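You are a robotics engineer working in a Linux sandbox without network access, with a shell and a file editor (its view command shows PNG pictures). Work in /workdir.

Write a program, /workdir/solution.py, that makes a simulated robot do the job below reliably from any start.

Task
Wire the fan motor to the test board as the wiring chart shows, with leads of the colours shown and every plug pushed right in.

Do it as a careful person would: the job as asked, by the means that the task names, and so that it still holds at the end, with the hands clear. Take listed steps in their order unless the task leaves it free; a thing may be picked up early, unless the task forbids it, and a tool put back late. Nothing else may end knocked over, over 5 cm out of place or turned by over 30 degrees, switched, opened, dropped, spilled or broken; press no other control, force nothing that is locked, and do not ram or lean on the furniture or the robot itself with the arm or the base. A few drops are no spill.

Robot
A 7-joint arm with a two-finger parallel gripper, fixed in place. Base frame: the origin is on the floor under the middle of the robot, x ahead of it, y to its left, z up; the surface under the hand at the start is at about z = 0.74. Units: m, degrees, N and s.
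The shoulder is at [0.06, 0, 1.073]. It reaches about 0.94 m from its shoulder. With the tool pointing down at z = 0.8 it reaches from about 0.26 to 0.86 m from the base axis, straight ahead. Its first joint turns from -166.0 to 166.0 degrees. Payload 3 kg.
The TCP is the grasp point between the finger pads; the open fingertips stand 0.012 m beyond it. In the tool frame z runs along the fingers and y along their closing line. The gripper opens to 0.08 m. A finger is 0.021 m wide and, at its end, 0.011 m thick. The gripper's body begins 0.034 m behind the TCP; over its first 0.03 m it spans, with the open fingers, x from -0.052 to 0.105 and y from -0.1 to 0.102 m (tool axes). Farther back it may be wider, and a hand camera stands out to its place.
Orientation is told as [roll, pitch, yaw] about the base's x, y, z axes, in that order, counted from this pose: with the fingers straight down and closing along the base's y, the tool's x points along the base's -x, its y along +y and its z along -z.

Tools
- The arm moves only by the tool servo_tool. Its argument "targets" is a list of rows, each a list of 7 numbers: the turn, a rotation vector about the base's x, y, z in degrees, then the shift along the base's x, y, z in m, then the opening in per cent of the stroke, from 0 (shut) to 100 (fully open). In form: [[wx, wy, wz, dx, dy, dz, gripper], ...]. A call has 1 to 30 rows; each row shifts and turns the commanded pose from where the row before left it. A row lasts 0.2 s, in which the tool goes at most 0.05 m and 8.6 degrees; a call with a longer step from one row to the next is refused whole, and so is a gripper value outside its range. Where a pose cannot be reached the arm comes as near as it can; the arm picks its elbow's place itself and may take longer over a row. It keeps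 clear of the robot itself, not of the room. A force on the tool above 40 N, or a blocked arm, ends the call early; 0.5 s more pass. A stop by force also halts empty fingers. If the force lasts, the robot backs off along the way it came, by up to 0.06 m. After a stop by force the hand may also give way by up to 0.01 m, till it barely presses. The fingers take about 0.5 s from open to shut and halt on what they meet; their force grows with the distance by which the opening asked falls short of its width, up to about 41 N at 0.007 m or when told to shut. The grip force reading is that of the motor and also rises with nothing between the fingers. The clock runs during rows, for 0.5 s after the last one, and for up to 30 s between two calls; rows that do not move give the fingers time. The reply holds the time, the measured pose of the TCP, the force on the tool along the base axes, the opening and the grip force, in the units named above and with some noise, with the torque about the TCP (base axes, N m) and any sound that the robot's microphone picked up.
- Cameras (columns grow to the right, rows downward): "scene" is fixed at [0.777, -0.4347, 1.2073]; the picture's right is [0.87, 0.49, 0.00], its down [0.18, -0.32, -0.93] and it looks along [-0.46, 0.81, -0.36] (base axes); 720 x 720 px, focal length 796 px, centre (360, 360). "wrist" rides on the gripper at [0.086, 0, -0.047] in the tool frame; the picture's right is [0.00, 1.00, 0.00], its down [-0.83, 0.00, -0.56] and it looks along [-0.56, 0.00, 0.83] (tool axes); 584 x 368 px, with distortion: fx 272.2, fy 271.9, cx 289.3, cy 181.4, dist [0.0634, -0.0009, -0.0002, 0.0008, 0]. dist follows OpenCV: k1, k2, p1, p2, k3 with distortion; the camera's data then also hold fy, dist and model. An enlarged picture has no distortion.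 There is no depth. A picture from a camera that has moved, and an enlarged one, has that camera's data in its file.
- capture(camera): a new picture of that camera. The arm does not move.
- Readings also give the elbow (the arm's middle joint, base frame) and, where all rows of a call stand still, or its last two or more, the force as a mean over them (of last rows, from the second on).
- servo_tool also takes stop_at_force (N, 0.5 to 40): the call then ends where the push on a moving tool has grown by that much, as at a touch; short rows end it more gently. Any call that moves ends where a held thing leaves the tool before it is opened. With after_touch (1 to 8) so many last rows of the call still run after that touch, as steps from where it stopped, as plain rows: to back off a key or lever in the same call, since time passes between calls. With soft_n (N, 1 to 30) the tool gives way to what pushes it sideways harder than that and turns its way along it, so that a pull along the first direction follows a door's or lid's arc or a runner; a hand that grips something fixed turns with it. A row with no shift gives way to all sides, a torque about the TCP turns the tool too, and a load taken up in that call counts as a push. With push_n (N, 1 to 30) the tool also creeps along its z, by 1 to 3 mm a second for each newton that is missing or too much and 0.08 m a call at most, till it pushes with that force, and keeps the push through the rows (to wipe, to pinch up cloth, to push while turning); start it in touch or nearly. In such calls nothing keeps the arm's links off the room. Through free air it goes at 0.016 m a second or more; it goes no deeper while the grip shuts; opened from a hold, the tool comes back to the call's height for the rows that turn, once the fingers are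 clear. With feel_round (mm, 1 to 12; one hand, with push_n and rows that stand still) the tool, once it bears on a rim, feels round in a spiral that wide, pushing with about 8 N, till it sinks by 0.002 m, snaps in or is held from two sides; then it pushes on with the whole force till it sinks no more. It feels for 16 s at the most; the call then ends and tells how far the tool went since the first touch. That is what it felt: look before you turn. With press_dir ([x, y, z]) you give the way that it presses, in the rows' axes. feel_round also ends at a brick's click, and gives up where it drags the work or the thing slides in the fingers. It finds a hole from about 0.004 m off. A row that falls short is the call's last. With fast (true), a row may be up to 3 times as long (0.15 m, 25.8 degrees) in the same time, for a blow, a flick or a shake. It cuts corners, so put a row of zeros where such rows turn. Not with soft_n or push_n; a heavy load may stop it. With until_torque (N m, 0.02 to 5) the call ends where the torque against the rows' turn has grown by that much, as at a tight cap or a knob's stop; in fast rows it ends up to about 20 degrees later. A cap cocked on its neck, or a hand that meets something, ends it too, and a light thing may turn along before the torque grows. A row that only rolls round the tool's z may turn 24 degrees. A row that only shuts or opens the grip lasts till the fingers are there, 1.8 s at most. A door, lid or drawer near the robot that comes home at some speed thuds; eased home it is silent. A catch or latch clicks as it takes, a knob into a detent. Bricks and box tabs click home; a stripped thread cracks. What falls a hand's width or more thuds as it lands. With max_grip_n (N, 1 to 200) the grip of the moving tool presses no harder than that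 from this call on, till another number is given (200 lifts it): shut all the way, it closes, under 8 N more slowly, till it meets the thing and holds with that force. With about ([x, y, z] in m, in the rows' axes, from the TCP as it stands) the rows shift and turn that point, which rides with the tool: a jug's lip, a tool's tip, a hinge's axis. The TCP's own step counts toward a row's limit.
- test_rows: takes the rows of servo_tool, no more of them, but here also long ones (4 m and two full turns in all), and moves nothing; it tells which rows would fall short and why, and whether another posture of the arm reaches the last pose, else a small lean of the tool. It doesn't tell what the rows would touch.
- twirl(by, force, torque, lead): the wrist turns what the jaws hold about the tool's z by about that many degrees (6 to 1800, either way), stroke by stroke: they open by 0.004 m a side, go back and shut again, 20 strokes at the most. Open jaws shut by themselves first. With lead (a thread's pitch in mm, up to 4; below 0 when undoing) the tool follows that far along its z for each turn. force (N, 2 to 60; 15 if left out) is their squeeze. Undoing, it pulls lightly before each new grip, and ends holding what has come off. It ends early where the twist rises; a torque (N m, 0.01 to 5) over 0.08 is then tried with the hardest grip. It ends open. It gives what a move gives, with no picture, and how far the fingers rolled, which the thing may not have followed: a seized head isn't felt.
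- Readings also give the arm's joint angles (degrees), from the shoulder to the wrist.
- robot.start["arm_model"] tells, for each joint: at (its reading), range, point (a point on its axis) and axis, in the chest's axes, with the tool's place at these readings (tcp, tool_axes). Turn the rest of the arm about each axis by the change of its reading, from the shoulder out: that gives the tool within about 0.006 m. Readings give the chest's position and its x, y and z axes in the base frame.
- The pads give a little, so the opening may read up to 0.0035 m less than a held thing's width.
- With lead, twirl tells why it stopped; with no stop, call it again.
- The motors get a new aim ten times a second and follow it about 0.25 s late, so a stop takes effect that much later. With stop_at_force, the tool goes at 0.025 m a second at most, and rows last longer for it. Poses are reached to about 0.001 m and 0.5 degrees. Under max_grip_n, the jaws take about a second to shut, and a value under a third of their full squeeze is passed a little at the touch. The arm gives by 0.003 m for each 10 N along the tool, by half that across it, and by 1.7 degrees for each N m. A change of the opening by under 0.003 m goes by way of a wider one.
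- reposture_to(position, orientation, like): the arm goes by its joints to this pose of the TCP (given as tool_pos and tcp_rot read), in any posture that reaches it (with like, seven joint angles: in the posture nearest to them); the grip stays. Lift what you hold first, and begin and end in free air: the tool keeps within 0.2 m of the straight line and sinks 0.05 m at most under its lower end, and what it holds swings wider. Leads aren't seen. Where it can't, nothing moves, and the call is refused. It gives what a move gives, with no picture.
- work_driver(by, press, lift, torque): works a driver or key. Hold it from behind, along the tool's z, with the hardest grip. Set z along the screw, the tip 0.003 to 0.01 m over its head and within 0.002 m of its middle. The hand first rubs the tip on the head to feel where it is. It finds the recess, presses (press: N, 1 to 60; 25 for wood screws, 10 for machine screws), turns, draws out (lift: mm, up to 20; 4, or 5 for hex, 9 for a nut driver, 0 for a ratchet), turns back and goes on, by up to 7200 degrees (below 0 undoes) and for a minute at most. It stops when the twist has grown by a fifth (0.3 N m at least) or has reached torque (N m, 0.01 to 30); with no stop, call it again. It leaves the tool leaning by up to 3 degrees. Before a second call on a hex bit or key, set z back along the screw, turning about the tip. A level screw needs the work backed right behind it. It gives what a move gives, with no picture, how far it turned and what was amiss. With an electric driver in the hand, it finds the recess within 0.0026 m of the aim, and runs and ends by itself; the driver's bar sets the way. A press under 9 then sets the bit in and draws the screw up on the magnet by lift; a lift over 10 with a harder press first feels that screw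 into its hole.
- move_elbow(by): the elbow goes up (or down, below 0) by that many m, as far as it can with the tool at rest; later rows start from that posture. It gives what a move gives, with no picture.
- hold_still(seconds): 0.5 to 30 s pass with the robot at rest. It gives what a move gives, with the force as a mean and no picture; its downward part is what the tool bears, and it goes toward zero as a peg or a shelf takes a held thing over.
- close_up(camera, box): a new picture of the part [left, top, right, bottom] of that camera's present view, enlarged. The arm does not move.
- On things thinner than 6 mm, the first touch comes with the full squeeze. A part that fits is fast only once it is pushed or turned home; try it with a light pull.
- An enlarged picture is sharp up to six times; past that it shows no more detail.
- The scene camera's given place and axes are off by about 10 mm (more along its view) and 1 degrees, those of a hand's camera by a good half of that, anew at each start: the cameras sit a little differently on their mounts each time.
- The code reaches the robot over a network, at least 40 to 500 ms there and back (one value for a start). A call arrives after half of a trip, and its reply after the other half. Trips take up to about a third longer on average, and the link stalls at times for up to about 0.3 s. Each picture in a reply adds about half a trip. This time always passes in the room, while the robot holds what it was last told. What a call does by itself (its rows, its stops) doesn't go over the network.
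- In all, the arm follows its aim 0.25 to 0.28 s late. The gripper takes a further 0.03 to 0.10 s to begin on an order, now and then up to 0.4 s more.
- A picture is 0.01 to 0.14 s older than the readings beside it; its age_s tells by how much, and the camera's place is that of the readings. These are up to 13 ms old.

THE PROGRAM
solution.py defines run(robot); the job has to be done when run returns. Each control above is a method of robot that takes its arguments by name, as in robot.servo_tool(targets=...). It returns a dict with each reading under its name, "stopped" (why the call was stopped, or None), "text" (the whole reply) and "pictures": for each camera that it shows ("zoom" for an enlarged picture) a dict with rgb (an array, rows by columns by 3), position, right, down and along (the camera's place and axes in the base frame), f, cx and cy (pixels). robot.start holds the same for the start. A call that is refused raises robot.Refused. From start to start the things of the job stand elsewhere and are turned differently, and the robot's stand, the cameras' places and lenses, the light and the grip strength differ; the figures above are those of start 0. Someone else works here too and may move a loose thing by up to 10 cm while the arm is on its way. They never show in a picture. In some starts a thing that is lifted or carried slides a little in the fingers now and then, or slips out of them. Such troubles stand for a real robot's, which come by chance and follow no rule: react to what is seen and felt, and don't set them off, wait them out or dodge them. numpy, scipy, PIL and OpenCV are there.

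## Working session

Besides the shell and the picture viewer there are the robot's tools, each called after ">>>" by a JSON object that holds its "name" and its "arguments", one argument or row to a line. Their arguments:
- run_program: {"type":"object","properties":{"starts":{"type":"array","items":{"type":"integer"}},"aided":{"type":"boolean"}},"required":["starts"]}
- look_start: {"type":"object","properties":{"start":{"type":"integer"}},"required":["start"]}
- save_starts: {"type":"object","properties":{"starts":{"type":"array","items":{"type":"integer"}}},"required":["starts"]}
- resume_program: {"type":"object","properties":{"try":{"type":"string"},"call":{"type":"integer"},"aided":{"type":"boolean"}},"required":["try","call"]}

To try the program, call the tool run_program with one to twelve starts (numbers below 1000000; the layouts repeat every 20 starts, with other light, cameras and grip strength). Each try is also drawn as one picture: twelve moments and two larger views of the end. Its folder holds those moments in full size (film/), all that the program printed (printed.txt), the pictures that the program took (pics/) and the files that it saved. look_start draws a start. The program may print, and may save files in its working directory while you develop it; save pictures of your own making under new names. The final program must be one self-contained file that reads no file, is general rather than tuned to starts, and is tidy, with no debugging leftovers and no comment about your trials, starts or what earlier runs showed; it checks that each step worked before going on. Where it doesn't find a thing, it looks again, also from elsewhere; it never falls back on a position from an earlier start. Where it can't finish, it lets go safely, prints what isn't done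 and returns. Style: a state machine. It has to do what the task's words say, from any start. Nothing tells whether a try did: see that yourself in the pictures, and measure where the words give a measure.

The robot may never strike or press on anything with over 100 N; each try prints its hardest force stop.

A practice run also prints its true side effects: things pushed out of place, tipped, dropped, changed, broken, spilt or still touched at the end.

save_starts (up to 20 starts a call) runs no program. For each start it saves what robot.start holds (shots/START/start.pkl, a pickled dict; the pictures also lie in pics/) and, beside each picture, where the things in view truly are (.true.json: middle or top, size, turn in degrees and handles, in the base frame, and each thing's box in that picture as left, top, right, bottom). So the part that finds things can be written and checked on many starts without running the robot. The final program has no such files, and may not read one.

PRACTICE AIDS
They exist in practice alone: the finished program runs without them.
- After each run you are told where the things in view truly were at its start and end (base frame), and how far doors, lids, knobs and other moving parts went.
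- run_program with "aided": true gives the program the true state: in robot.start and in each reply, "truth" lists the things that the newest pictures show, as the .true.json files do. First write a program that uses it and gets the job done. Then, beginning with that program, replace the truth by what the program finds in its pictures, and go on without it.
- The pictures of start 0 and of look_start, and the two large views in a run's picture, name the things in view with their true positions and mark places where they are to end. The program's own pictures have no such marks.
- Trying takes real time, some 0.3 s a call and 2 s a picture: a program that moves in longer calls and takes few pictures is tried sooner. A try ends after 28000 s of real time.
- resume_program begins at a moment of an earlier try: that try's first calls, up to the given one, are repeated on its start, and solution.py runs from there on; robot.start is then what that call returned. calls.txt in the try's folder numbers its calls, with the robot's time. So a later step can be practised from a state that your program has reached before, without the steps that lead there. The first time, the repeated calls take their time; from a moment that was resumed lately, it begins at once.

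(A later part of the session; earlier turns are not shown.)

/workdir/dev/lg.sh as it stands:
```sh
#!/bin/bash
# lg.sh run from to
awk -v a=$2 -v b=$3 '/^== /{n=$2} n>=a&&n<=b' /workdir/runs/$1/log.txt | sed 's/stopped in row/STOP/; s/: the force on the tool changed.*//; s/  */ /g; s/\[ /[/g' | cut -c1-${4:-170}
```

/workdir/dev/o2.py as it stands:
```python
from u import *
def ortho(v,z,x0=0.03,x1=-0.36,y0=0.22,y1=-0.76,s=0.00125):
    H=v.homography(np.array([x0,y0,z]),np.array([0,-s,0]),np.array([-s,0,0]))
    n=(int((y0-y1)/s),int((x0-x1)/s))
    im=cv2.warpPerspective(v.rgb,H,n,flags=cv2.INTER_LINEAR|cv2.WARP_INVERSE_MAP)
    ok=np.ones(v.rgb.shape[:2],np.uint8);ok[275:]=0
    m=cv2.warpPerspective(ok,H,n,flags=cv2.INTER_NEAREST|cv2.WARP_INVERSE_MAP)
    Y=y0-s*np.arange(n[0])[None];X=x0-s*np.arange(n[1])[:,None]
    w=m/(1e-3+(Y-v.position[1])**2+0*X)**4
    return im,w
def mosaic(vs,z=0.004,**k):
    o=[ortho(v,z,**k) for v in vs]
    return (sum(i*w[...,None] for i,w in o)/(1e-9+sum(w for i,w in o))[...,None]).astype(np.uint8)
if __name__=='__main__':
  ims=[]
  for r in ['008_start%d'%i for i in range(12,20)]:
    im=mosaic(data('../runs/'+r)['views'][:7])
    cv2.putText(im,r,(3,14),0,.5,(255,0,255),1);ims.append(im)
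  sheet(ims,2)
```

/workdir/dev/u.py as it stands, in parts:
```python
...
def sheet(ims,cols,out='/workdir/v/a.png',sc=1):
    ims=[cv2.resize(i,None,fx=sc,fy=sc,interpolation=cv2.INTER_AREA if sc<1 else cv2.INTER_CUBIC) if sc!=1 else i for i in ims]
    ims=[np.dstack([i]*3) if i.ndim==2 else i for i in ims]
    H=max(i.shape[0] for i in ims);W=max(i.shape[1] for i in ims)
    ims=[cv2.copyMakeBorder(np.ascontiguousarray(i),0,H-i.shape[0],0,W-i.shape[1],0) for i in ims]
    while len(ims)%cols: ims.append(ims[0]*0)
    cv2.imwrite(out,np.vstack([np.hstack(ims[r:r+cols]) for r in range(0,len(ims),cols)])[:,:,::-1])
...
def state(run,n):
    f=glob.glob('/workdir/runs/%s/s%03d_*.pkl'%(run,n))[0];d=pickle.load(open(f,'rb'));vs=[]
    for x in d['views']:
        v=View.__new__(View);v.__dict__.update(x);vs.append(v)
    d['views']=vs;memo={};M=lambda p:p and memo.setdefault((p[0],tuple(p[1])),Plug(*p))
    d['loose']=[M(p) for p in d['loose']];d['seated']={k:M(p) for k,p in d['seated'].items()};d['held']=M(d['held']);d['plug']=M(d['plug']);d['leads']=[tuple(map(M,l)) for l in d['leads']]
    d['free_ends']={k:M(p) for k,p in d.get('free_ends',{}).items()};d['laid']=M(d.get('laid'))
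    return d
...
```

>>> {"name": "run_program", "arguments": {
  "starts": [186,161,162,163,164,165,168,170,171,172,173,174]
}}

```text
start 186: the program ran to its end; ended at 2337 s after 1304 calls; force stops 0; side effects: none; picture: runs/021_start186/film.png
truly, at the start (base frame, m): red test lead middle [0.238, 0.35, 0.742]; red plug middle [0.299, 0.468, 0.746], turned -36.0 degrees; red plug middle [0.331, 0.444, 0.746], turned -36.0 degrees; yellow test lead middle [0.312, 0.336, 0.742]; yellow plug middle [0.391, 0.442, 0.746], turned -45.0 degrees; yellow plug middle [0.419, 0.414, 0.746], turned -45.0 degrees; red test lead middle [0.407, 0.262, 0.742]; red plug middle [0.446, 0.389, 0.746], turned -25.0 degrees; red plug middle [0.482, 0.372, 0.746], turned -29.0 degrees; black test lead middle [0.453, 0.199, 0.744]; black plug middle [0.513, 0.31, 0.746], turned 160.0 degrees; black plug middle [0.545, 0.295, 0.746], turned 137.0 degrees; red test lead middle [0.449, 0.163, 0.742]; red plug middle [0.543, 0.257, 0.746], turned -54.0 degrees; red plug middle [0.566, 0.225, 0.746], turned -54.0 degrees; yellow test lead middle [0.522, 0.061, 0.742]
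truly, at the end (base frame, m): red test lead middle [0.34, 0.424, 0.756]; red plug middle [0.412, 0.529, 0.785], turned -45.0 degrees; red plug middle [0.438, 0.503, 0.785], turned -45.0 degrees; yellow test lead middle [0.592, 0.191, 0.759]; yellow plug middle [0.595, 0.346, 0.785], turned -45.0 degrees; yellow plug middle [0.755, 0.185, 0.785], turned -45.0 degrees; red test lead middle [0.537, 0.252, 0.76]; red plug middle [0.517, 0.424, 0.785], turned -45.0 degrees; red plug middle [0.703, 0.238, 0.785], turned -45.0 degrees; black test lead middle [0.574, 0.246, 0.768]; black plug middle [0.677, 0.264, 0.785], turned 135.0 degrees; black plug middle [0.569, 0.372, 0.785], turned 143.0 degrees; red test lead middle [0.424, 0.348, 0.761]; red plug middle [0.543, 0.398, 0.785], turned 135.0 degrees; red plug middle [0.464, 0.477, 0.785], turned -45.0 degrees; yellow test lead middle [0.592, 0.178, 0.756]

start 161: the program ran to its end; ended at 1503 s after 820 calls; force stops 0; side effects: none; picture: runs/021_start161/film.png
truly, at the start (base frame, m): red test lead middle [0.152, 0.527, 0.742]; red plug middle [0.271, 0.586, 0.746], turned -73.0 degrees; red plug middle [0.282, 0.547, 0.746], turned -73.0 degrees; yellow test lead middle [0.274, 0.484, 0.742]; yellow plug middle [0.343, 0.597, 0.746], turned -40.0 degrees; yellow plug middle [0.374, 0.571, 0.746], turned -40.0 degrees; red test lead middle [0.342, 0.392, 0.742]; red plug middle [0.421, 0.502, 0.746], turned -44.0 degrees; red plug middle [0.446, 0.469, 0.746], turned -52.0 degrees; black test lead middle [0.376, 0.337, 0.742]; black plug middle [0.468, 0.434, 0.746], turned -54.0 degrees; black plug middle [0.491, 0.401, 0.746], turned -57.0 degrees; red test lead middle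 [0.434, 0.27, 0.742]; red plug middle [0.521, 0.37, 0.746], turned -50.0 degrees; red plug middle [0.547, 0.34, 0.746], turned -50.0 degrees; yellow test lead middle [0.453, 0.201, 0.742]
truly, at the end (base frame, m): red test lead middle [0.316, 0.522, 0.757]; red plug middle [0.376, 0.635, 0.785], turned -45.0 degrees; red plug middle [0.403, 0.609, 0.785], turned -45.0 degrees; yellow test lead middle [0.559, 0.289, 0.759]; yellow plug middle [0.559, 0.451, 0.785], turned -45.0 degrees; yellow plug middle [0.72, 0.291, 0.785], turned -45.0 degrees; red test lead middle [0.312, 0.527, 0.757]; red plug middle [0.35, 0.661, 0.785], turned -45.0 degrees; red plug middle [0.455, 0.557, 0.785], turned -45.0 degrees; black test lead middle [0.5, 0.343, 0.757]; black plug middle [0.642, 0.37, 0.785], turned -45.0 degrees; black plug middle [0.533, 0.478, 0.785], turned 134.0 degrees; red test lead middle [0.504, 0.358, 0.762]; red plug middle [0.481, 0.53, 0.785], turned -46.0 degrees; red plug middle [0.668, 0.344, 0.785], turned -45.0 degrees; yellow test lead middle [0.551, 0.285, 0.759]

start 162: the program ran to its end; ended at 1300 s after 792 calls; force stops 0; side effects: none; picture: runs/021_start162/film.png
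truly, at the start (base frame, m): red test lead middle [0.109, 0.603, 0.742]; red plug middle [0.196, 0.706, 0.746], turned -55.0 degrees; red plug middle [0.218, 0.673, 0.746], turned -55.0 degrees; yellow test lead middle [0.169, 0.517, 0.742]; yellow plug middle [0.232, 0.633, 0.746], turned -37.0 degrees; yellow plug middle [0.264, 0.609, 0.746], turned -37.0 degrees; red test lead middle [0.247, 0.456, 0.742]; red plug middle [0.329, 0.561, 0.746], turned -47.0 degrees; red plug middle [0.356, 0.531, 0.746], turned -47.0 degrees; black test lead middle [0.322, 0.364, 0.742]; black plug middle [0.372, 0.486, 0.746], turned -31.0 degrees; black plug middle [0.407, 0.466, 0.746], turned -35.0 degrees; red test lead middle [0.317, 0.308, 0.743]; red plug middle [0.406, 0.41, 0.746], turned -43.0 degrees; red plug middle [0.424, 0.379, 0.746], turned -46.0 degrees; yellow test lead middle [0.344, 0.198, 0.742]
truly, at the end (base frame, m): red test lead middle [0.228, 0.552, 0.755]; red plug middle [0.244, 0.697, 0.785], turned -45.0 degrees; red plug middle [0.349, 0.592, 0.785], turned -45.0 degrees; yellow test lead middle [0.469, 0.318, 0.762]; yellow plug middle [0.614, 0.327, 0.785], turned -45.0 degrees; yellow plug middle [0.454, 0.488, 0.785], turned 135.0 degrees; red test lead middle [0.27, 0.498, 0.755]; red plug middle [0.323, 0.618, 0.785], turned -45.0 degrees; red plug middle [0.401, 0.54, 0.785], turned -45.0 degrees; black test lead middle [0.396, 0.374, 0.755]; black plug middle [0.427, 0.513, 0.785], turned -45.0 degrees; black plug middle [0.536, 0.405, 0.785], turned -45.0 degrees; red test lead middle [0.394, 0.396, 0.76]; red plug middle [0.375, 0.566, 0.785], turned -45.0 degrees; red plug middle [0.562, 0.379, 0.785], turned -45.0 degrees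; yellow test lead middle [0.467, 0.306, 0.76]

start 163: the program ran to its end; ended at 1454 s after 771 calls; force stops 0; side effects: none; picture: runs/021_start163/film.png
truly, at the start (base frame, m): red test lead middle [0.226, 0.396, 0.742]; red plug middle [0.287, 0.513, 0.746], turned -36.0 degrees; red plug middle [0.319, 0.49, 0.746], turned -36.0 degrees; yellow test lead middle [0.232, 0.316, 0.742]; yellow plug middle [0.313, 0.422, 0.746], turned -45.0 degrees; yellow plug middle [0.34, 0.393, 0.746], turned -46.0 degrees; red test lead middle [0.315, 0.3, 0.742]; red plug middle [0.4, 0.403, 0.746], turned -48.0 degrees; red plug middle [0.427, 0.373, 0.746], turned -48.0 degrees; black test lead middle [0.364, 0.249, 0.742]; black plug middle [0.452, 0.348, 0.746], turned -50.0 degrees; black plug middle [0.478, 0.317, 0.746], turned -50.0 degrees; red test lead middle [0.412, 0.211, 0.742]; red plug middle [0.515, 0.294, 0.746], turned -60.0 degrees; red plug middle [0.535, 0.26, 0.746], turned -60.0 degrees; yellow test lead middle [0.461, 0.044, 0.744]
truly, at the end (base frame, m): red test lead middle [0.255, 0.452, 0.754]; red plug middle [0.367, 0.503, 0.785], turned -45.0 degrees; red plug middle [0.341, 0.529, 0.785], turned -45.0 degrees; yellow test lead middle [0.522, 0.185, 0.764]; yellow plug middle [0.524, 0.346, 0.785], turned -45.0 degrees; yellow plug middle [0.685, 0.185, 0.785], turned -45.0 degrees; red test lead middle [0.382, 0.467, 0.809]; red plug middle [0.472, 0.398, 0.785], turned -45.0 degrees; red plug middle [0.393, 0.477, 0.785], turned -45.0 degrees; black test lead middle [0.463, 0.239, 0.758]; black plug middle [0.606, 0.264, 0.785], turned -45.0 degrees; black plug middle [0.498, 0.372, 0.785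], turned 135.0 degrees; red test lead middle [0.289, 0.416, 0.763]; red plug middle [0.419, 0.451, 0.785], turned 136.0 degrees; red plug middle [0.315, 0.555, 0.785], turned -45.0 degrees; yellow test lead middle [0.515, 0.201, 0.766]

start 164: the program ran to its end; ended at 1519 s after 856 calls; force stops 0; side effects: none; picture: runs/021_start164/film.png
truly, at the start (base frame, m): red test lead middle [0.23, 0.5, 0.743]; red plug middle [0.273, 0.626, 0.746], turned -28.0 degrees; red plug middle [0.307, 0.606, 0.746], turned -30.0 degrees; yellow test lead middle [0.226, 0.452, 0.743]; yellow plug middle [0.328, 0.536, 0.746], turned -58.0 degrees; yellow plug middle [0.349, 0.502, 0.746], turned -60.0 degrees; red test lead middle [0.305, 0.455, 0.743]; red plug middle [0.401, 0.54, 0.746], turned -61.0 degrees; red plug middle [0.429, 0.51, 0.746], turned -59.0 degrees; black test lead middle [0.381, 0.311, 0.742]; black plug middle [0.444, 0.428, 0.746], turned -37.0 degrees; black plug middle [0.476, 0.404, 0.746], turned -37.0 degrees; red test lead middle [0.426, 0.241, 0.742]; red plug middle [0.506, 0.347, 0.746], turned -46.0 degrees; red plug middle [0.534, 0.319, 0.746], turned -46.0 degrees; yellow test lead middle [0.508, 0.192, 0.742]
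truly, at the end (base frame, m): red test lead middle [0.314, 0.576, 0.769]; red plug middle [0.455, 0.557, 0.785], turned 134.0 degrees; red plug middle [0.35, 0.661, 0.785], turned 134.0 degrees; yellow test lead middle [0.56, 0.298, 0.761]; yellow plug middle [0.72, 0.292, 0.785], turned -45.0 degrees; yellow plug middle [0.559, 0.452, 0.785], turned 135.0 degrees; red test lead middle [0.378, 0.459, 0.756]; red plug middle [0.429, 0.583, 0.785], turned -46.0 degrees; red plug middle [0.507, 0.505, 0.785], turned -46.0 degrees; black test lead middle [0.517, 0.326, 0.757]; black plug middle [0.533, 0.478, 0.785], turned -45.0 degrees; black plug middle [0.641, 0.37, 0.785], turned -45.0 degrees; red test lead middle [0.306, 0.527, 0.759]; red plug middle [0.376, 0.635, 0.785], turned -46.0 degrees; red plug middle [0.402, 0.609, 0.785], turned -46.0 degrees; yellow test lead middle [0.548, 0.304, 0.756]

start 165: the program ran to its end; ended at 1408 s after 817 calls; force stops 0; side effects: none; picture: runs/021_start165/film.png
truly, at the start (base frame, m): red test lead middle [0.217, 0.61, 0.742]; red plug middle [0.298, 0.714, 0.746], turned -46.0 degrees; red plug middle [0.326, 0.685, 0.746], turned -46.0 degrees; yellow test lead middle [0.298, 0.524, 0.743]; yellow plug middle [0.379, 0.632, 0.746], turned -43.0 degrees; yellow plug middle [0.385, 0.616, 0.746], turned -34.0 degrees; red test lead middle [0.337, 0.495, 0.743]; red plug middle [0.434, 0.576, 0.746], turned -63.0 degrees; red plug middle [0.459, 0.555, 0.746], turned -60.0 degrees; black test lead middle [0.392, 0.403, 0.742]; black plug middle [0.472, 0.509, 0.746], turned -45.0 degrees; black plug middle [0.5, 0.48, 0.746], turned -46.0 degrees; red test lead middle [0.407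, 0.337, 0.742]; red plug middle [0.504, 0.428, 0.746], turned -55.0 degrees; red plug middle [0.526, 0.395, 0.746], turned -55.0 degrees; yellow test lead middle [0.464, 0.288, 0.742]
truly, at the end (base frame, m): red test lead middle [0.314, 0.597, 0.766]; red plug middle [0.455, 0.627, 0.785], turned -45.0 degrees; red plug middle [0.35, 0.732, 0.785], turned 134.0 degrees; yellow test lead middle [0.553, 0.37, 0.772]; yellow plug middle [0.72, 0.362, 0.785], turned 135.0 degrees; yellow plug middle [0.56, 0.523, 0.785], turned -45.0 degrees; red test lead middle [0.504, 0.426, 0.772]; red plug middle [0.481, 0.601, 0.785], turned -45.0 degrees; red plug middle [0.668, 0.414, 0.785], turned -45.0 degrees; black test lead middle [0.499, 0.415, 0.762]; black plug middle [0.641, 0.44, 0.785], turned -45.0 degrees; black plug middle [0.533, 0.549, 0.785], turned 134.0 degrees; red test lead middle [0.341, 0.59, 0.755]; red plug middle [0.376, 0.706, 0.785], turned -45.0 degrees; red plug middle [0.403, 0.68, 0.785], turned -45.0 degrees; yellow test lead middle [0.55, 0.385, 0.762]

start 168: the program ran to its end; ended at 1574 s after 781 calls; force stops 0; side effects: none; picture: runs/021_start168/film.png
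truly, at the start (base frame, m): red test lead middle [0.254, 0.54, 0.742]; red plug middle [0.358, 0.622, 0.746], turned -61.0 degrees; red plug middle [0.378, 0.587, 0.746], turned -61.0 degrees; yellow test lead middle [0.332, 0.46, 0.742]; yellow plug middle [0.433, 0.547, 0.746], turned -58.0 degrees; yellow plug middle [0.454, 0.513, 0.746], turned -58.0 degrees; red test lead middle [0.431, 0.383, 0.742]; red plug middle [0.494, 0.498, 0.746], turned -36.0 degrees; red plug middle [0.527, 0.475, 0.746], turned -36.0 degrees; black test lead middle [0.462, 0.325, 0.742]; black plug middle [0.543, 0.431, 0.746], turned -47.0 degrees; black plug middle [0.571, 0.401, 0.746], turned -47.0 degrees; red test lead middle [0.555, 0.295, 0.742]; red plug middle [0.631, 0.404, 0.746], turned -43.0 degrees; red plug middle [0.66, 0.376, 0.746], turned -44.0 degrees; yellow test lead middle [0.546, 0.16, 0.742]
truly, at the end (base frame, m): red test lead middle [0.395, 0.519, 0.756]; red plug middle [0.447, 0.635, 0.785], turned -45.0 degrees; red plug middle [0.473, 0.609, 0.785], turned -45.0 degrees; yellow test lead middle [0.632, 0.288, 0.764]; yellow plug middle [0.63, 0.452, 0.785], turned -45.0 degrees; yellow plug middle [0.791, 0.291, 0.785], turned -45.0 degrees; red test lead middle [0.444, 0.464, 0.756]; red plug middle [0.499, 0.583, 0.785], turned -45.0 degrees; red plug middle [0.578, 0.504, 0.785], turned -45.0 degrees; black test lead middle [0.586, 0.328, 0.757]; black plug middle [0.604, 0.478, 0.785], turned -45.0 degrees; black plug middle [0.712, 0.37, 0.785], turned -45.0 degrees; red test lead middle [0.388, 0.529, 0.763]; red plug middle [0.526, 0.557, 0.785], turned -45.0 degrees; red plug middle [0.421, 0.661, 0.785], turned 135.0 degrees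; yellow test lead middle [0.619, 0.303, 0.757]

start 170: the program ran to its end; ended at 1495 s after 778 calls; force stops 0; side effects: none; picture: runs/021_start170/film.png
truly, at the start (base frame, m): red test lead middle [0.085, 0.626, 0.75]; red plug middle [0.184, 0.711, 0.746], turned -59.0 degrees; red plug middle [0.204, 0.676, 0.746], turned -59.0 degrees; yellow test lead middle [0.157, 0.501, 0.742]; yellow plug middle [0.254, 0.592, 0.746], turned -55.0 degrees; yellow plug middle [0.277, 0.559, 0.746], turned -55.0 degrees; red test lead middle [0.209, 0.435, 0.742]; red plug middle [0.308, 0.523, 0.746], turned -57.0 degrees; red plug middle [0.329, 0.49, 0.746], turned -57.0 degrees; black test lead middle [0.29, 0.401, 0.742]; black plug middle [0.389, 0.489, 0.746], turned -57.0 degrees; black plug middle [0.411, 0.455, 0.746], turned -57.0 degrees; red test lead middle [0.329, 0.279, 0.742]; red plug middle [0.4, 0.392, 0.746], turned -41.0 degrees; red plug middle [0.43, 0.365, 0.746], turned -41.0 degrees; yellow test lead middle [0.382, 0.213, 0.742]
truly, at the end (base frame, m): red test lead middle [0.214, 0.554, 0.763]; red plug middle [0.244, 0.697, 0.785], turned -45.0 degrees; red plug middle [0.349, 0.592, 0.785], turned -45.0 degrees; yellow test lead middle [0.457, 0.324, 0.766]; yellow plug middle [0.614, 0.327, 0.785], turned 135.0 degrees; yellow plug middle [0.454, 0.487, 0.785], turned -45.0 degrees; red test lead middle [0.271, 0.496, 0.755]; red plug middle [0.323, 0.618, 0.785], turned -45.0 degrees; red plug middle [0.401, 0.54, 0.785], turned -45.0 degrees; black test lead middle [0.394, 0.38, 0.761]; black plug middle [0.536, 0.405, 0.785], turned -45.0 degrees; black plug middle [0.427, 0.514, 0.785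], turned 135.0 degrees; red test lead middle [0.207, 0.562, 0.765]; red plug middle [0.297, 0.644, 0.785], turned -45.0 degrees; red plug middle [0.271, 0.671, 0.785], turned 135.0 degrees; yellow test lead middle [0.45, 0.336, 0.762]

start 171: the program ran to its end; ended at 1673 s after 863 calls; force stops 0; side effects: none; picture: runs/021_start171/film.png
truly, at the start (base frame, m): red test lead middle [0.121, 0.426, 0.742]; red plug middle [0.217, 0.517, 0.746], turned -55.0 degrees; red plug middle [0.24, 0.484, 0.746], turned -55.0 degrees; yellow test lead middle [0.222, 0.36, 0.742]; yellow plug middle [0.292, 0.473, 0.746], turned -41.0 degrees; yellow plug middle [0.323, 0.447, 0.746], turned -41.0 degrees; red test lead middle [0.268, 0.296, 0.742]; red plug middle [0.334, 0.411, 0.746], turned -39.0 degrees; red plug middle [0.365, 0.386, 0.746], turned -39.0 degrees; black test lead middle [0.34, 0.248, 0.742]; black plug middle [0.405, 0.364, 0.746], turned -37.0 degrees; black plug middle [0.437, 0.34, 0.746], turned -37.0 degrees; red test lead middle [0.334, 0.163, 0.742]; red plug middle [0.413, 0.27, 0.746], turned -45.0 degrees; red plug middle [0.44, 0.242, 0.746], turned -45.0 degrees; yellow test lead middle [0.4, 0.122, 0.742]
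truly, at the end (base frame, m): red test lead middle [0.246, 0.451, 0.757]; red plug middle [0.306, 0.565, 0.785], turned -45.0 degrees; red plug middle [0.332, 0.538, 0.785], turned -45.0 degrees; yellow test lead middle [0.512, 0.21, 0.764]; yellow plug middle [0.489, 0.381, 0.785], turned -45.0 degrees; yellow plug middle [0.65, 0.221, 0.785], turned 135.0 degrees; red test lead middle [0.309, 0.384, 0.759]; red plug middle [0.358, 0.512, 0.785], turned -45.0 degrees; red plug middle [0.437, 0.434, 0.785], turned -45.0 degrees; black test lead middle [0.429, 0.274, 0.761]; black plug middle [0.571, 0.299, 0.785], turned -44.0 degrees; black plug middle [0.463, 0.407, 0.785], turned 135.0 degrees; red test lead middle [0.249, 0.457, 0.764]; red plug middle [0.384, 0.486, 0.785], turned -45.0 degrees; red plug middle [0.28, 0.591, 0.785], turned 135.0 degrees; yellow test lead middle [0.482, 0.221, 0.759]

start 172: the program ran to its end; ended at 1474 s after 803 calls; force stops 0; side effects: none; picture: runs/021_start172/film.png
truly, at the start (base frame, m): red test lead middle [0.207, 0.348, 0.744]; red plug middle [0.221, 0.481, 0.746], turned -16.0 degrees; red plug middle [0.26, 0.469, 0.746], turned -18.0 degrees; yellow test lead middle [0.216, 0.355, 0.743]; yellow plug middle [0.317, 0.44, 0.746], turned -54.0 degrees; yellow plug middle [0.339, 0.406, 0.746], turned -59.0 degrees; red test lead middle [0.296, 0.298, 0.742]; red plug middle [0.388, 0.394, 0.746], turned -53.0 degrees; red plug middle [0.412, 0.362, 0.746], turned -53.0 degrees; black test lead middle [0.364, 0.196, 0.742]; black plug middle [0.425, 0.313, 0.746], turned -36.0 degrees; black plug middle [0.458, 0.29, 0.746], turned -36.0 degrees; red test lead middle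 [0.44, 0.166, 0.742]; red plug middle [0.509, 0.281, 0.746], turned -37.0 degrees; red plug middle [0.539, 0.254, 0.746], turned -39.0 degrees; yellow test lead middle [0.498, 0.134, 0.742]
truly, at the end (base frame, m): red test lead middle [0.288, 0.411, 0.77]; red plug middle [0.367, 0.503, 0.785], turned 135.0 degrees; red plug middle [0.341, 0.529, 0.785], turned -45.0 degrees; yellow test lead middle [0.523, 0.185, 0.766]; yellow plug middle [0.524, 0.346, 0.785], turned -44.0 degrees; yellow plug middle [0.685, 0.185, 0.785], turned -45.0 degrees; red test lead middle [0.343, 0.353, 0.756]; red plug middle [0.394, 0.477, 0.785], turned -45.0 degrees; red plug middle [0.472, 0.398, 0.785], turned -45.0 degrees; black test lead middle [0.466, 0.238, 0.76]; black plug middle [0.606, 0.264, 0.785], turned -45.0 degrees; black plug middle [0.498, 0.372, 0.785], turned 135.0 degrees; red test lead middle [0.278, 0.424, 0.767]; red plug middle [0.42, 0.451, 0.785], turned -45.0 degrees; red plug middle [0.315, 0.555, 0.785], turned 135.0 degrees; yellow test lead middle [0.518, 0.185, 0.758]

start 173: the program ran to its end; ended at 1778 s after 1028 calls; force stops 0; side effects: none; picture: runs/021_start173/film.png
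truly, at the start (base frame, m): red test lead middle [0.184, 0.447, 0.742]; red plug middle [0.275, 0.542, 0.746], turned -52.0 degrees; red plug middle [0.3, 0.511, 0.746], turned -52.0 degrees; yellow test lead middle [0.303, 0.292, 0.744]; yellow plug middle [0.304, 0.42, 0.746], turned -17.0 degrees; yellow plug middle [0.346, 0.422, 0.746], turned -9.0 degrees; red test lead middle [0.324, 0.288, 0.743]; red plug middle [0.402, 0.387, 0.746], turned -51.0 degrees; red plug middle [0.434, 0.37, 0.746], turned -44.0 degrees; black test lead middle [0.361, 0.214, 0.742]; black plug middle [0.432, 0.326, 0.746], turned -41.0 degrees; black plug middle [0.463, 0.3, 0.746], turned -41.0 degrees; red test lead middle [0.324, 0.15, 0.743]; red plug middle [0.392, 0.264, 0.746], turned -38.0 degrees; red plug middle [0.423, 0.239, 0.746], turned -39.0 degrees; yellow test lead middle [0.446, 0.174, 0.742]
truly, at the end (base frame, m): red test lead middle [0.27, 0.424, 0.756]; red plug middle [0.341, 0.529, 0.785], turned -45.0 degrees; red plug middle [0.367, 0.503, 0.785], turned -45.0 degrees; yellow test lead middle [0.542, 0.193, 0.784]; yellow plug middle [0.685, 0.185, 0.785], turned 160.0 degrees; yellow plug middle [0.524, 0.346, 0.785], turned -45.0 degrees; red test lead middle [0.409, 0.371, 0.77]; red plug middle [0.472, 0.398, 0.785], turned -45.0 degrees; red plug middle [0.393, 0.477, 0.785], turned -45.0 degrees; black test lead middle [0.471, 0.231, 0.758]; black plug middle [0.606, 0.264, 0.785], turned 135.0 degrees; black plug middle [0.498, 0.372, 0.785], turned -45.0 degrees; red test lead middle [0.465, 0.257, 0.765]; red plug middle [0.632, 0.238, 0.785], turned -45.0 degrees; red plug middle [0.446, 0.425, 0.785], turned 135.0 degrees; yellow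 test lead middle [0.523, 0.176, 0.756]

start 174: the program ran to its end; ended at 1678 s after 966 calls; force stops 1, the hardest at 40 N; side effects: none; picture: runs/021_start174/film.png
truly, at the start (base frame, m): red test lead middle [0.195, 0.53, 0.742]; red plug middle [0.233, 0.657, 0.746], turned -25.0 degrees; red plug middle [0.269, 0.64, 0.746], turned -25.0 degrees; yellow test lead middle [0.26, 0.424, 0.744]; yellow plug middle [0.281, 0.556, 0.746], turned -21.0 degrees; yellow plug middle [0.333, 0.538, 0.746], turned -24.0 degrees; red test lead middle [0.306, 0.454, 0.743]; red plug middle [0.402, 0.545, 0.746], turned -58.0 degrees; red plug middle [0.425, 0.511, 0.746], turned -54.0 degrees; black test lead middle [0.361, 0.312, 0.742]; black plug middle [0.405, 0.429, 0.746], turned -36.0 degrees; black plug middle [0.447, 0.423, 0.746], turned -30.0 degrees; red test lead middle [0.379, 0.281, 0.743]; red plug middle [0.465, 0.381, 0.746], turned -43.0 degrees; red plug middle [0.489, 0.354, 0.746], turned -49.0 degrees; yellow test lead middle [0.434, 0.201, 0.742]
truly, at the end (base frame, m): red test lead middle [0.294, 0.55, 0.761]; red plug middle [0.341, 0.671, 0.785], turned -45.0 degrees; red plug middle [0.367, 0.644, 0.785], turned -45.0 degrees; yellow test lead middle [0.555, 0.337, 0.762]; yellow plug middle [0.524, 0.487, 0.785], turned -45.0 degrees; yellow plug middle [0.685, 0.327, 0.785], turned 135.0 degrees; red test lead middle [0.338, 0.507, 0.759]; red plug middle [0.472, 0.54, 0.785], turned -45.0 degrees; red plug middle [0.394, 0.618, 0.785], turned -45.0 degrees; black test lead middle [0.479, 0.364, 0.757]; black plug middle [0.498, 0.514, 0.785], turned -45.0 degrees; black plug middle [0.606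, 0.405, 0.785], turned -45.0 degrees; red test lead middle [0.295, 0.545, 0.763]; red plug middle [0.315, 0.697, 0.785], turned -45.0 degrees; red plug middle [0.42, 0.592, 0.785], turned -45.0 degrees; yellow test lead middle [0.516, 0.337, 0.758]
```

```bash
cd /workdir; python3 dev/sm.py -b runs/021* | grep -E '####|\||END|aside' | sed 's/ends \[[^]]*\]//; s/entry \[[^]]*\]//; s/UNWIND \[[^]]*\] \[[^]|]*/UNW/g' | grep -v '^END 14' | cut -c1-200; grep -c "P[0-9]* None" runs/021*/log.txt | grep -v ':0'
```

```text
##### runs/021_start161 == 159 withdraw t=1496 real=1304 16
129  red [-102 -318 6] yaw 9 -> (6, 12) cost 3.30 gap 0.016 [0 -6 14] [-159.1 -327.5 13.6]  lay aside 3.3  B6(-159,-256,6;-5)
##### runs/021_start162 == 153 withdraw t=1295 real=1207 15
##### runs/021_start163 == 153 withdraw t=1448 real=1347 15
##### runs/021_start164 == 163 withdraw t=1513 real=1344 17
119  red [-95 31 6] yaw 43 -> (1, 5) cost 3.56 gap 0.016 [0 -6 43] [-126 2.7 13.6]  lay aside 3.18 | the hand met something on its way down.
123  red [-75 -9 6] yaw 39 -> (1, 5) cost 4.35 gap 0.016 [0 -6 42] [-118.9 -47.2 13.6]  lay aside 3.3
##### runs/021_start165 == 161 withdraw t=1403 real=1265 16
15  red [-168 -246 9] yaw -27 -> (2, 3) cost 1.11 gap 0.024 [0 8 -27] [-168.7 -245.6 17.8]   F d-16.3 | the pin did not find the hole of socket 3.    B3(-121,-61,6;7)
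##### runs/021_start168 == 153 withdraw t=1568 real=1289 15
##### runs/021_start170 == 153 withdraw t=1488 real=1251 15
##### runs/021_start171 == 163 withdraw t=1666 real=1402 17
24  red [-146 -321 6] yaw 0 -> (1, 5) cost 0.00 gap 0.024 [0 -6 -0] [-149.5 -320.5 14 ]   land 5 [-140.  -12.    6.] 8 d-4.4 d-0.5S | UNW
119  yellow [-85 -132 6] yaw 6 -> (9, 14) cost 0.73 gap 0.024 [0 -11 6] [-89.3 -132.7 14.8]  | not down round the lead.  SHORT
123  yellow [-85 -131 6] yaw 6 -> (9, 14) cost 3.30 gap 0.016 [0 -6 8] [-142.7 -137.8 13.6]  lay aside 3.3
##### runs/021_start172 == 153 withdraw t=1468 real=1263 15
##### runs/021_start173 == 182 withdraw t=1772 real=1709 19
72  yellow [-13 -523 45] yaw 0 -> (9, 14) cost 0.70 gap 0.024 [0 -6 0] [-21.2 -522.9 53 ]  plug in 0.7 | heard pop  land 9 [-110. -430.    6.] -8 d-1.8S d1.0S  B14(-105,-419,6;-78)
92  red [-109 -426 12] yaw 121 -> (4, 7) cost 3.48 gap 0.027 [0 -21 -51] [-117.1 -414 19.1]  lay aside 2.7
98  red [-157 -417 6] yaw 135 -> (4, 7) cost 2.63 gap 0.024 [0 -6 -45] [-157.6 -416.7 14 ]  lay aside 2.5
104  red [-174 -524 6] yaw 134 -> (4, 7) cost 2.64 gap 0.024 [0 -6 -46] [-174.8 -523.6 14 ]  lay aside 2.5
110  red [-159 -408 6] yaw 96 -> (4, 7) cost 2.70 gap 0.027 [0 -6 88] [-158.4 -411.5 14 ]  plug in 1.6 | heard thud  land 4 [-140. -202.    6.] 2 d-3.3 d0.2S    B7(-188,-269,13;-63)
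##### runs/021_start174 == 163 withdraw t=1673 real=1506 17
72  black [-132 -282 6] yaw 20 -> (8, 11) cost 0.00 gap 0.024 [0 -6 20] [-135.3 -282.7 14 ]  | HARD 7: the force on the tool passed its limit at 40 N (the reading d-3.7 d0.1S
119  red [-86 -9 6] yaw 21 -> (2, 3) cost 3.01 gap 0.031 [0 -16 37] [-95.3 -12.9 15.4]  plug in 0.7 | the hand met something on its way down.
123  red [-86 -9 6] yaw 20 -> (2, 3) cost 3.48 gap 0.016 [0 -6 18] [-155.6 -33.9 13.6]  lay aside 3.42
##### runs/021_start186 == 228 withdraw t=2331 real=1991 29
100  black [-85 -299 7] yaw 23 -> (8, 11) cost 2.38 gap 0.031 [0 -22 39] [-94.8 -304.5 16.5]  plug in 0.7 | did not close on what they should.
105  black [-78 -287 6] yaw 47 -> (8, 11) cost 3.22 gap 0.016 [0 -6 40] [-107 -316.7 13.6]  lay aside 3.18 | not down round the lead.
109  black [-73 -309 8] yaw 26 -> (8, 11) cost 3.49 gap 0.016 [0 -6 45] [-108.7 -329.3 13.6]  lay aside 3.18
115  black [-162 -416 6] yaw -3 -> (8, 11) cost 2.50 gap 0.034 [0 -6 -27] [-170.7 -415.3 14 ]  plug in 0.7 | did not close on what they should.
120  black [-167 -425 6] yaw -27 -> (8, 11) cost 2.39 gap 0.031 [0 -6 -11] [-169.9 -423.7 14 ]  plug in 1.6 | did not close on what they should.
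125  black [-155 -422 6] yaw -9 -> (8, 11) cost 3.28 gap 0.016 [0 -6 -11] [-195.6 -415.4 13.6]  lay aside 3.18
131  black [-169 -528 6] yaw -11 -> (8, 11) cost 1.49 gap 0.031 [0 -6 5] [-177.6 -526.3 14 ]  plug in 0.7 | did not close on what they should.
136  black [-168 -534 6] yaw 2 -> (8, 11) cost 3.32 gap 0.031 [0 -6 18] [-176.1 -534 14 ]  plug in 2.3 | did not close on what they should.
151  yellow [-116 -414 6] yaw -16 -> (9, 14) cost 3.62 gap 0.024 [0 -6 -16] [-119.5 -413.6 14 ]  | did not close on what they should.  B14(-117,-417,6;-17)
156  yellow [-117 -417 6] yaw -18 -> (9, 14) cost 4.00 gap 0.016 [0 -6 -47] [-203 -359.1 13.6]  lay aside 3.66  B14(-115,-329,6;29)
171  black [-160 -524 6] yaw 19 -> (8, 11) cost 3.51 gap 0.031 [0 -6 35] [-150.5 -520.6 14 ]  lay aside 2.7 | did not close on what they should.
176  black [-160 -522 6] yaw 25 -> (8, 11) cost 3.90 gap 0.015 [0 -11 17] [-198 -540.7 14.4]  lay aside 3.18
182  black [-159 -538 6] yaw -16 -> (8, 11) cost 3.18 gap 0.016 [0 -6 -14] [-198 -528.1 14.8]  lay aside 3.18
198  black [-128 -285 6] yaw -158 -> (8, 11) cost 3.59 gap 0.016 [0 -11 26] [-92.3 -270.6 17.3]  lay aside 3.18  B11(-101,-159,9;-8)
runs/021_start163/log.txt:7
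```

```bash
cd /workdir && dev/lg.sh 021_start174 76 79 190; echo; dev/lg.sh 021_start163 139 152 150 | grep -E "==|STOP|P[0-9]" | head -50;  echo; python3 dev/sm.py runs/021_start173 | sed -n '7,10p' | cut -c1-300; dev/lg.sh 021_start173 70 72 300
```

```text
== 76 carry t=815 real=770
 t818 p [-138.1 -282.7 115.2] aim-p [1.2 -1.1 -1.3] [-0. -6.2 20.3] F [0.3 0. -0.6] op 0.0106 25.7 
 t820 p [-137.9 -259.2 113.8] aim-p [1. 0.2 0.1] [0. -6.2 0.2] F [0.5 -0.9 -0.6] op 0.0106 26.5 
 t825 p [-49.3 -259.8 80.1] aim-p [0.3 0.8 1.4] [0. -6.2 0.2] F [0.1 -0.1 -0.6] op 0.0106 26.5 
== 77 insert t=825 real=783
 t827 p [-49.1 -258.6 52.9] aim-p [-1. -0.4 0.6] [0. -6.2 0.2] F [0.6 0.1 -0.4] op 0.0106 26.4 
 t828 p [-43.8 -258.1 52.6] aim-p [-1.3 -0.9 0.9] [0. -6.2 0.2] F [0.2 -0.6 -0.8] op 0.0106 26.3 
 t828 p [-40.1 -260. 53.1] aim-p [-1.2 0. 1.3] [0. -6.2 0.2] F [0.5 -0.1 0. ] op 0.0106 25.9 
 t830 p [-21.8 -259.4 53.7] aim-p [-0. 0.2 1. ] [-0. -6.3 0.2] F [3.3 -0.4 -1.8] op 0.0106 26.2 STOP 6
!! depth -0.0036888194926107446 
== 78 push_home t=830 real=788
 t831 p [-21.8 -259.4 53.6] aim-p [0. 0. 0.1] [-0. -6.4 0.2] F [5.7 -0.4 -1.5] op 0.0106 26.5 
 t834 p [-17.9 -259.3 53.4] aim-p [-0. -0.1 0.3] [-0.1 -6.1 0.2] F [-0.9 -0.8 1.1] op 0.0106 26.7 snap STOP 8
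!! depth 0.00010003067551414441 snap
== 79 release t=834 real=791
 t835 p [-17.9 -259.3 53.4] aim-p [0. 0. 0.] [-0.1 -6.1 0.2] F [-0.9 -0. -0.6] op 0.0106 26.0 
 t836 p [-18. -258.3 53.5] aim-p [0.1 -0.9 -0.1] [-0.1 -6.1 0.2] F [-0. -0. 0.3] op 0.022 0.0 
 t837 p [-28.8 -258.1 105.6] aim-p [-1.2 -1.2 -2.2] [-0.1 -6.1 0.2] F [-0.4 0.4 -0.7] op 0.022 0.1 

== 139 press_again t=1254 real=1156
 t1266 p [-22. -485.7 52.9] aim-p [0. -0.1 -0.5] [0.3 -5.4 -0.1] F [-0.6 0.1 1. ] op 0.0109 37.2 STOP 6
!! # P13 0.1
== 140 press_again t=1270 real=1164
 t1281 p [-20.9 -448.8 52.6] aim-p [0. -0.8 -0. ] [0.3 -5.4 0.1] F [-0.1 0.5 0.6] op 0.011 32.9 STOP 6
!! # P12 0.1
== 141 press_again t=1285 real=1171
 t1296 p [-21.4 -411.8 52.4] aim-p [0. -0.3 0.1] [0.2 -5.7 -0.1] F [-0.5 -0.4 0.3] op 0.0108 36.7 STOP 6
!! # P11 0.2
== 142 press_again t=1300 real=1178
 t1312 p [-21.6 -332.6 53.5] aim-p [-0. 0.2 0.4] [0.2 -5.6 -0.1] F [-0.5 -0.9 0.9] op 0.0107 36.7 STOP 6
!! # P10 0.2
== 143 press_again t=1316 real=1188
 t1328 p [-21.3 -295.7 53.1] aim-p [-0. -0.4 0.7] [-0.1 -5.5 0. ] F [-1.9 0.5 0.1] op 0.0112 33.1 STOP 6
!! # P9 0.4
== 144 press_again t=1332 real=1204
 t1338 p [-22.1 -259.5 52.8] aim-p [-0.2 0.3 0. ] [0.2 -5.9 -0.1] F [-0.1 -0.2 -0.2] op 0.0219 0.1 STOP 5
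!! # P8 None
== 145 press_again t=1341 real=1210
 t1346 p [-21.8 -221.1 52.9] aim-p [-0.2 -1.2 0.1] [0.2 -6. 0. ] F [-1.3 0.3 1.9] op 0.0218 0.0 STOP 5
!! # P7 None
== 146 press_again t=1350 real=1218
!! # P6 None
== 147 press_again t=1361 real=1233
!! # P5 None
== 148 press_again t=1372 real=1246
!! # P4 None
== 149 press_again t=1387 real=1263
!! # P3 None
== 150 press_again t=1402 real=1280
 t1417 p [-22.5 -37.4 52.8] aim-p [-0. 1. 2.1] [-0. -5.7 -0.1] F [-2.1 -0.4 -0.4] op 0.0109 36.5 STOP 6
!! # P2 0.1
== 151 press_again t=1421 real=1315
 t1426 p [-21.4 0.4 59.2] aim-p [-1.6 3.8 -0.3] [-0.4 -5.6 -0.6] F [-2.2 -6. 0.7] op 0.0229 3.7 STOP 5
!! # P1 None
== 152 survey t=1430 real=1332

53  yellow [-139 -466 6] yaw -21 -> (10, 13) cost 0.01 gap 0.024 [0 -6 -21] [-142.5 -464.5 14 ] entry [-1 1 14] d-5.0 d-0.9S
62  yellow [-86 -118 6] yaw 36 -> (9, 14) cost 0.24 gap 0.024 [0 -6 36] [-88.3 -120 14 ] entry [-1 -1 14]  land 14 [-126. -392.    6.] 7 d-4.8 d-0.4S  B9(-129,-335,16;-153)
72  yellow [-13 -523 45] yaw 0 -> (9, 14) cost 0.70 gap 0.024 [0 -6 0] [-21.2 -522.9 53 ] entry [-1 0 14] plug in 0.7 | heard pop  land 9 [-110. -430.    6.] -8 d-1.8S d1.0S  B14(-105,-419,6;-78)
83  yellow [-106 -419 6] yaw -79 -> (9, 14) cost 2.12 gap 0.031 [0 -11 -63] [-107.1 -415.3 14.8] entry [-7 13 14] d-6.2 d-0.5S
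== 70 release t=629 real=635
 t630 p [-15.9 -523.3 52.6] aim-p [0. 0. 0.] [0.2 -4.8 0.3] F [1.2 2.2 0.1] op 0.0107 39.0 
 t631 p [-16.3 -524.7 52.4] aim-p [0.4 1.4 0.2] [0.2 -4.8 0.3] F [0.1 0.3 0.2] op 0.0219 0.2 
 t632 p [-28.4 -524.2 102.1] aim-p [0.5 0.9 0.5] [0.2 -4.8 0.4] F [0.3 0.7 -0.2] op 0.0219 0.1 
== 71 survey t=632 real=637
 b0.71(-93,-245,6;3) b0.70(-89,-285,6;3) r0.90(-160,-300,6;6) r0.90(-165,-260,6;7) r0.78(-145,-172,6;106) r0.76(-121,-154,6;80) y0.71(-129,-335,16;-153)
!! # B9(-129,-335,16;-153)
== 72 choose t=648 real=651
 yellow [-13. -523. 45.] yaw 0 -> (9, 14) cost 0.70 gap 0.024 [-0. -6. 0.] [-21.2 -522.9 53. ] entry [-1. -0. 14.] plug in 0.7
```

```bash
cd /workdir && for n in 103 118 123 134 139 154 174; do dev/lg.sh 021_start186 $n $n 150 | head -4; done; dev/r <<'E'
from o2 import *
ims=[]
for n,yc,xc in ((99,-0.3,-0.085),(114,-0.416,-0.16),(119,-0.42,-0.16),(130,-0.528,-0.17),(135,-0.53,-0.17),(150,-0.414,-0.116),(170,-0.524,-0.16),(181,-0.53,-0.16)):
    d=state('021_start186',n)
    im=mosaic(d['views'][:7],z=0.006,y0=yc+0.07,y1=yc-0.07,x0=xc+0.07,x1=xc-0.07,s=0.0004)
    cv2.putText(im,str(n),(3,14),0,.5,(255,0,255),1)
    ims.append(im)
sheet(ims,4)
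E
```

```text
== 103 take t=859 real=789
 t860 p [-96.5 -305.2 19.7] aim-p [1.3 0.6 -0.1] [0.1 -22.6 39.3] F [-0.1 -0.5 -0.4] op 0.0313 0.0 
 t863 p [-96.3 -306.4 24.7] aim-p [1.1 1.8 -5.1] [-0.5 -22.8 39.3] F [-1.3 -0.6 6.2] op 0.0025 13.7 
 t864 p [-96.5 -306.4 24.7] aim-p [1.3 1.8 -5.1] [-0.6 -22.8 39.3] F [-0. -0.1 0.1] op 0.0303 0.1 
== 118 take t=1060 real=1002
 t1066 p [-170.3 -415.4 13.8] aim-p [0.4 -0.2 0.6] [0. -6.3 -27.2] F [0. 0. -0.2] op 0.0235 5.4 
 t1067 p [-170.3 -415.4 13.8] aim-p [0.4 -0.2 0.6] [0. -6.3 -27.2] F [-0. -0.2 0.1] op 0.0337 0.1 
!! Setback: the fingers did not close on what they should.
== 123 take t=1137 real=1068
 t1143 p [-169.9 -424.2 15.5] aim-p [-0.3 0.2 -1.1] [-0.3 -6.3 -10.4] F [-0. 0.1 0. ] op 0.0234 6.0 
 t1144 p [-169.9 -424.1 15.5] aim-p [-0.2 0.1 -1.1] [-0.3 -6.3 -10.4] F [-0.1 -0.3 -0.1] op 0.0306 0.1 
!! Setback: the fingers did not close on what they should.
== 134 take t=1274 real=1195
 t1276 p [-177.7 -526.7 13.5] aim-p [-0.2 -0.3 -1.1] [-0. -6. 4.7] F [-0.6 0.3 2.1] op 0.0311 0.1 
 t1282 p [-177. -526.8 13.5] aim-p [-0.9 -0.2 -1.1] [-0. -6. 4.7] F [-0.2 0.1 0.3] op 0.0236 5.7 
 t1282 p [-177. -526.8 13.5] aim-p [-0.9 -0.2 -1.1] [-0. -6. 4.7] F [-0. 0.2 -0.1] op 0.0309 0.0 
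== 139 take t=1345 real=1246
 t1351 p [-175.2 -534.5 14.9] aim-p [-0.7 0.1 -1.2] [-0.2 -6.2 17.7] F [0.1 -0. 1.2] op 0.0235 5.4 
 t1352 p [-175.5 -534.2 14.5] aim-p [-0.4 -0.2 -0.8] [-0.3 -6.2 17.7] F [0. 0.2 0.2] op 0.0308 0.1 
!! Setback: the fingers did not close on what they should.
== 154 take t=1491 real=1389
 t1497 p [-119.7 -413.1 16.4] aim-p [-0.9 0.5 0. ] [-0. -5.8 -15.5] F [0.7 0.8 2.5] op 0.0143 6.0 
 t1498 p [-119.9 -413.3 16.7] aim-p [-0.7 0.6 -0.3] [0.1 -5.8 -15.6] F [0.3 -0.1 1.4] op 0.0237 0.0 
!! Setback: the fingers did not close on what they should.
== 174 take t=1668 real=1518
 t1674 p [-151.1 -520.5 17.7] aim-p [-0.8 -0.9 -0.6] [-0.1 -5.9 35. ] F [0. 0.2 2.2] op 0.0187 5.7 
 t1675 p [-151.3 -520.5 16.6] aim-p [-0.6 -0.8 0.5] [-0.1 -5.9 35. ] F [0.2 0.2 0.9] op 0.0306 0.0 
!! Setback: the fingers did not close on what they should.
```

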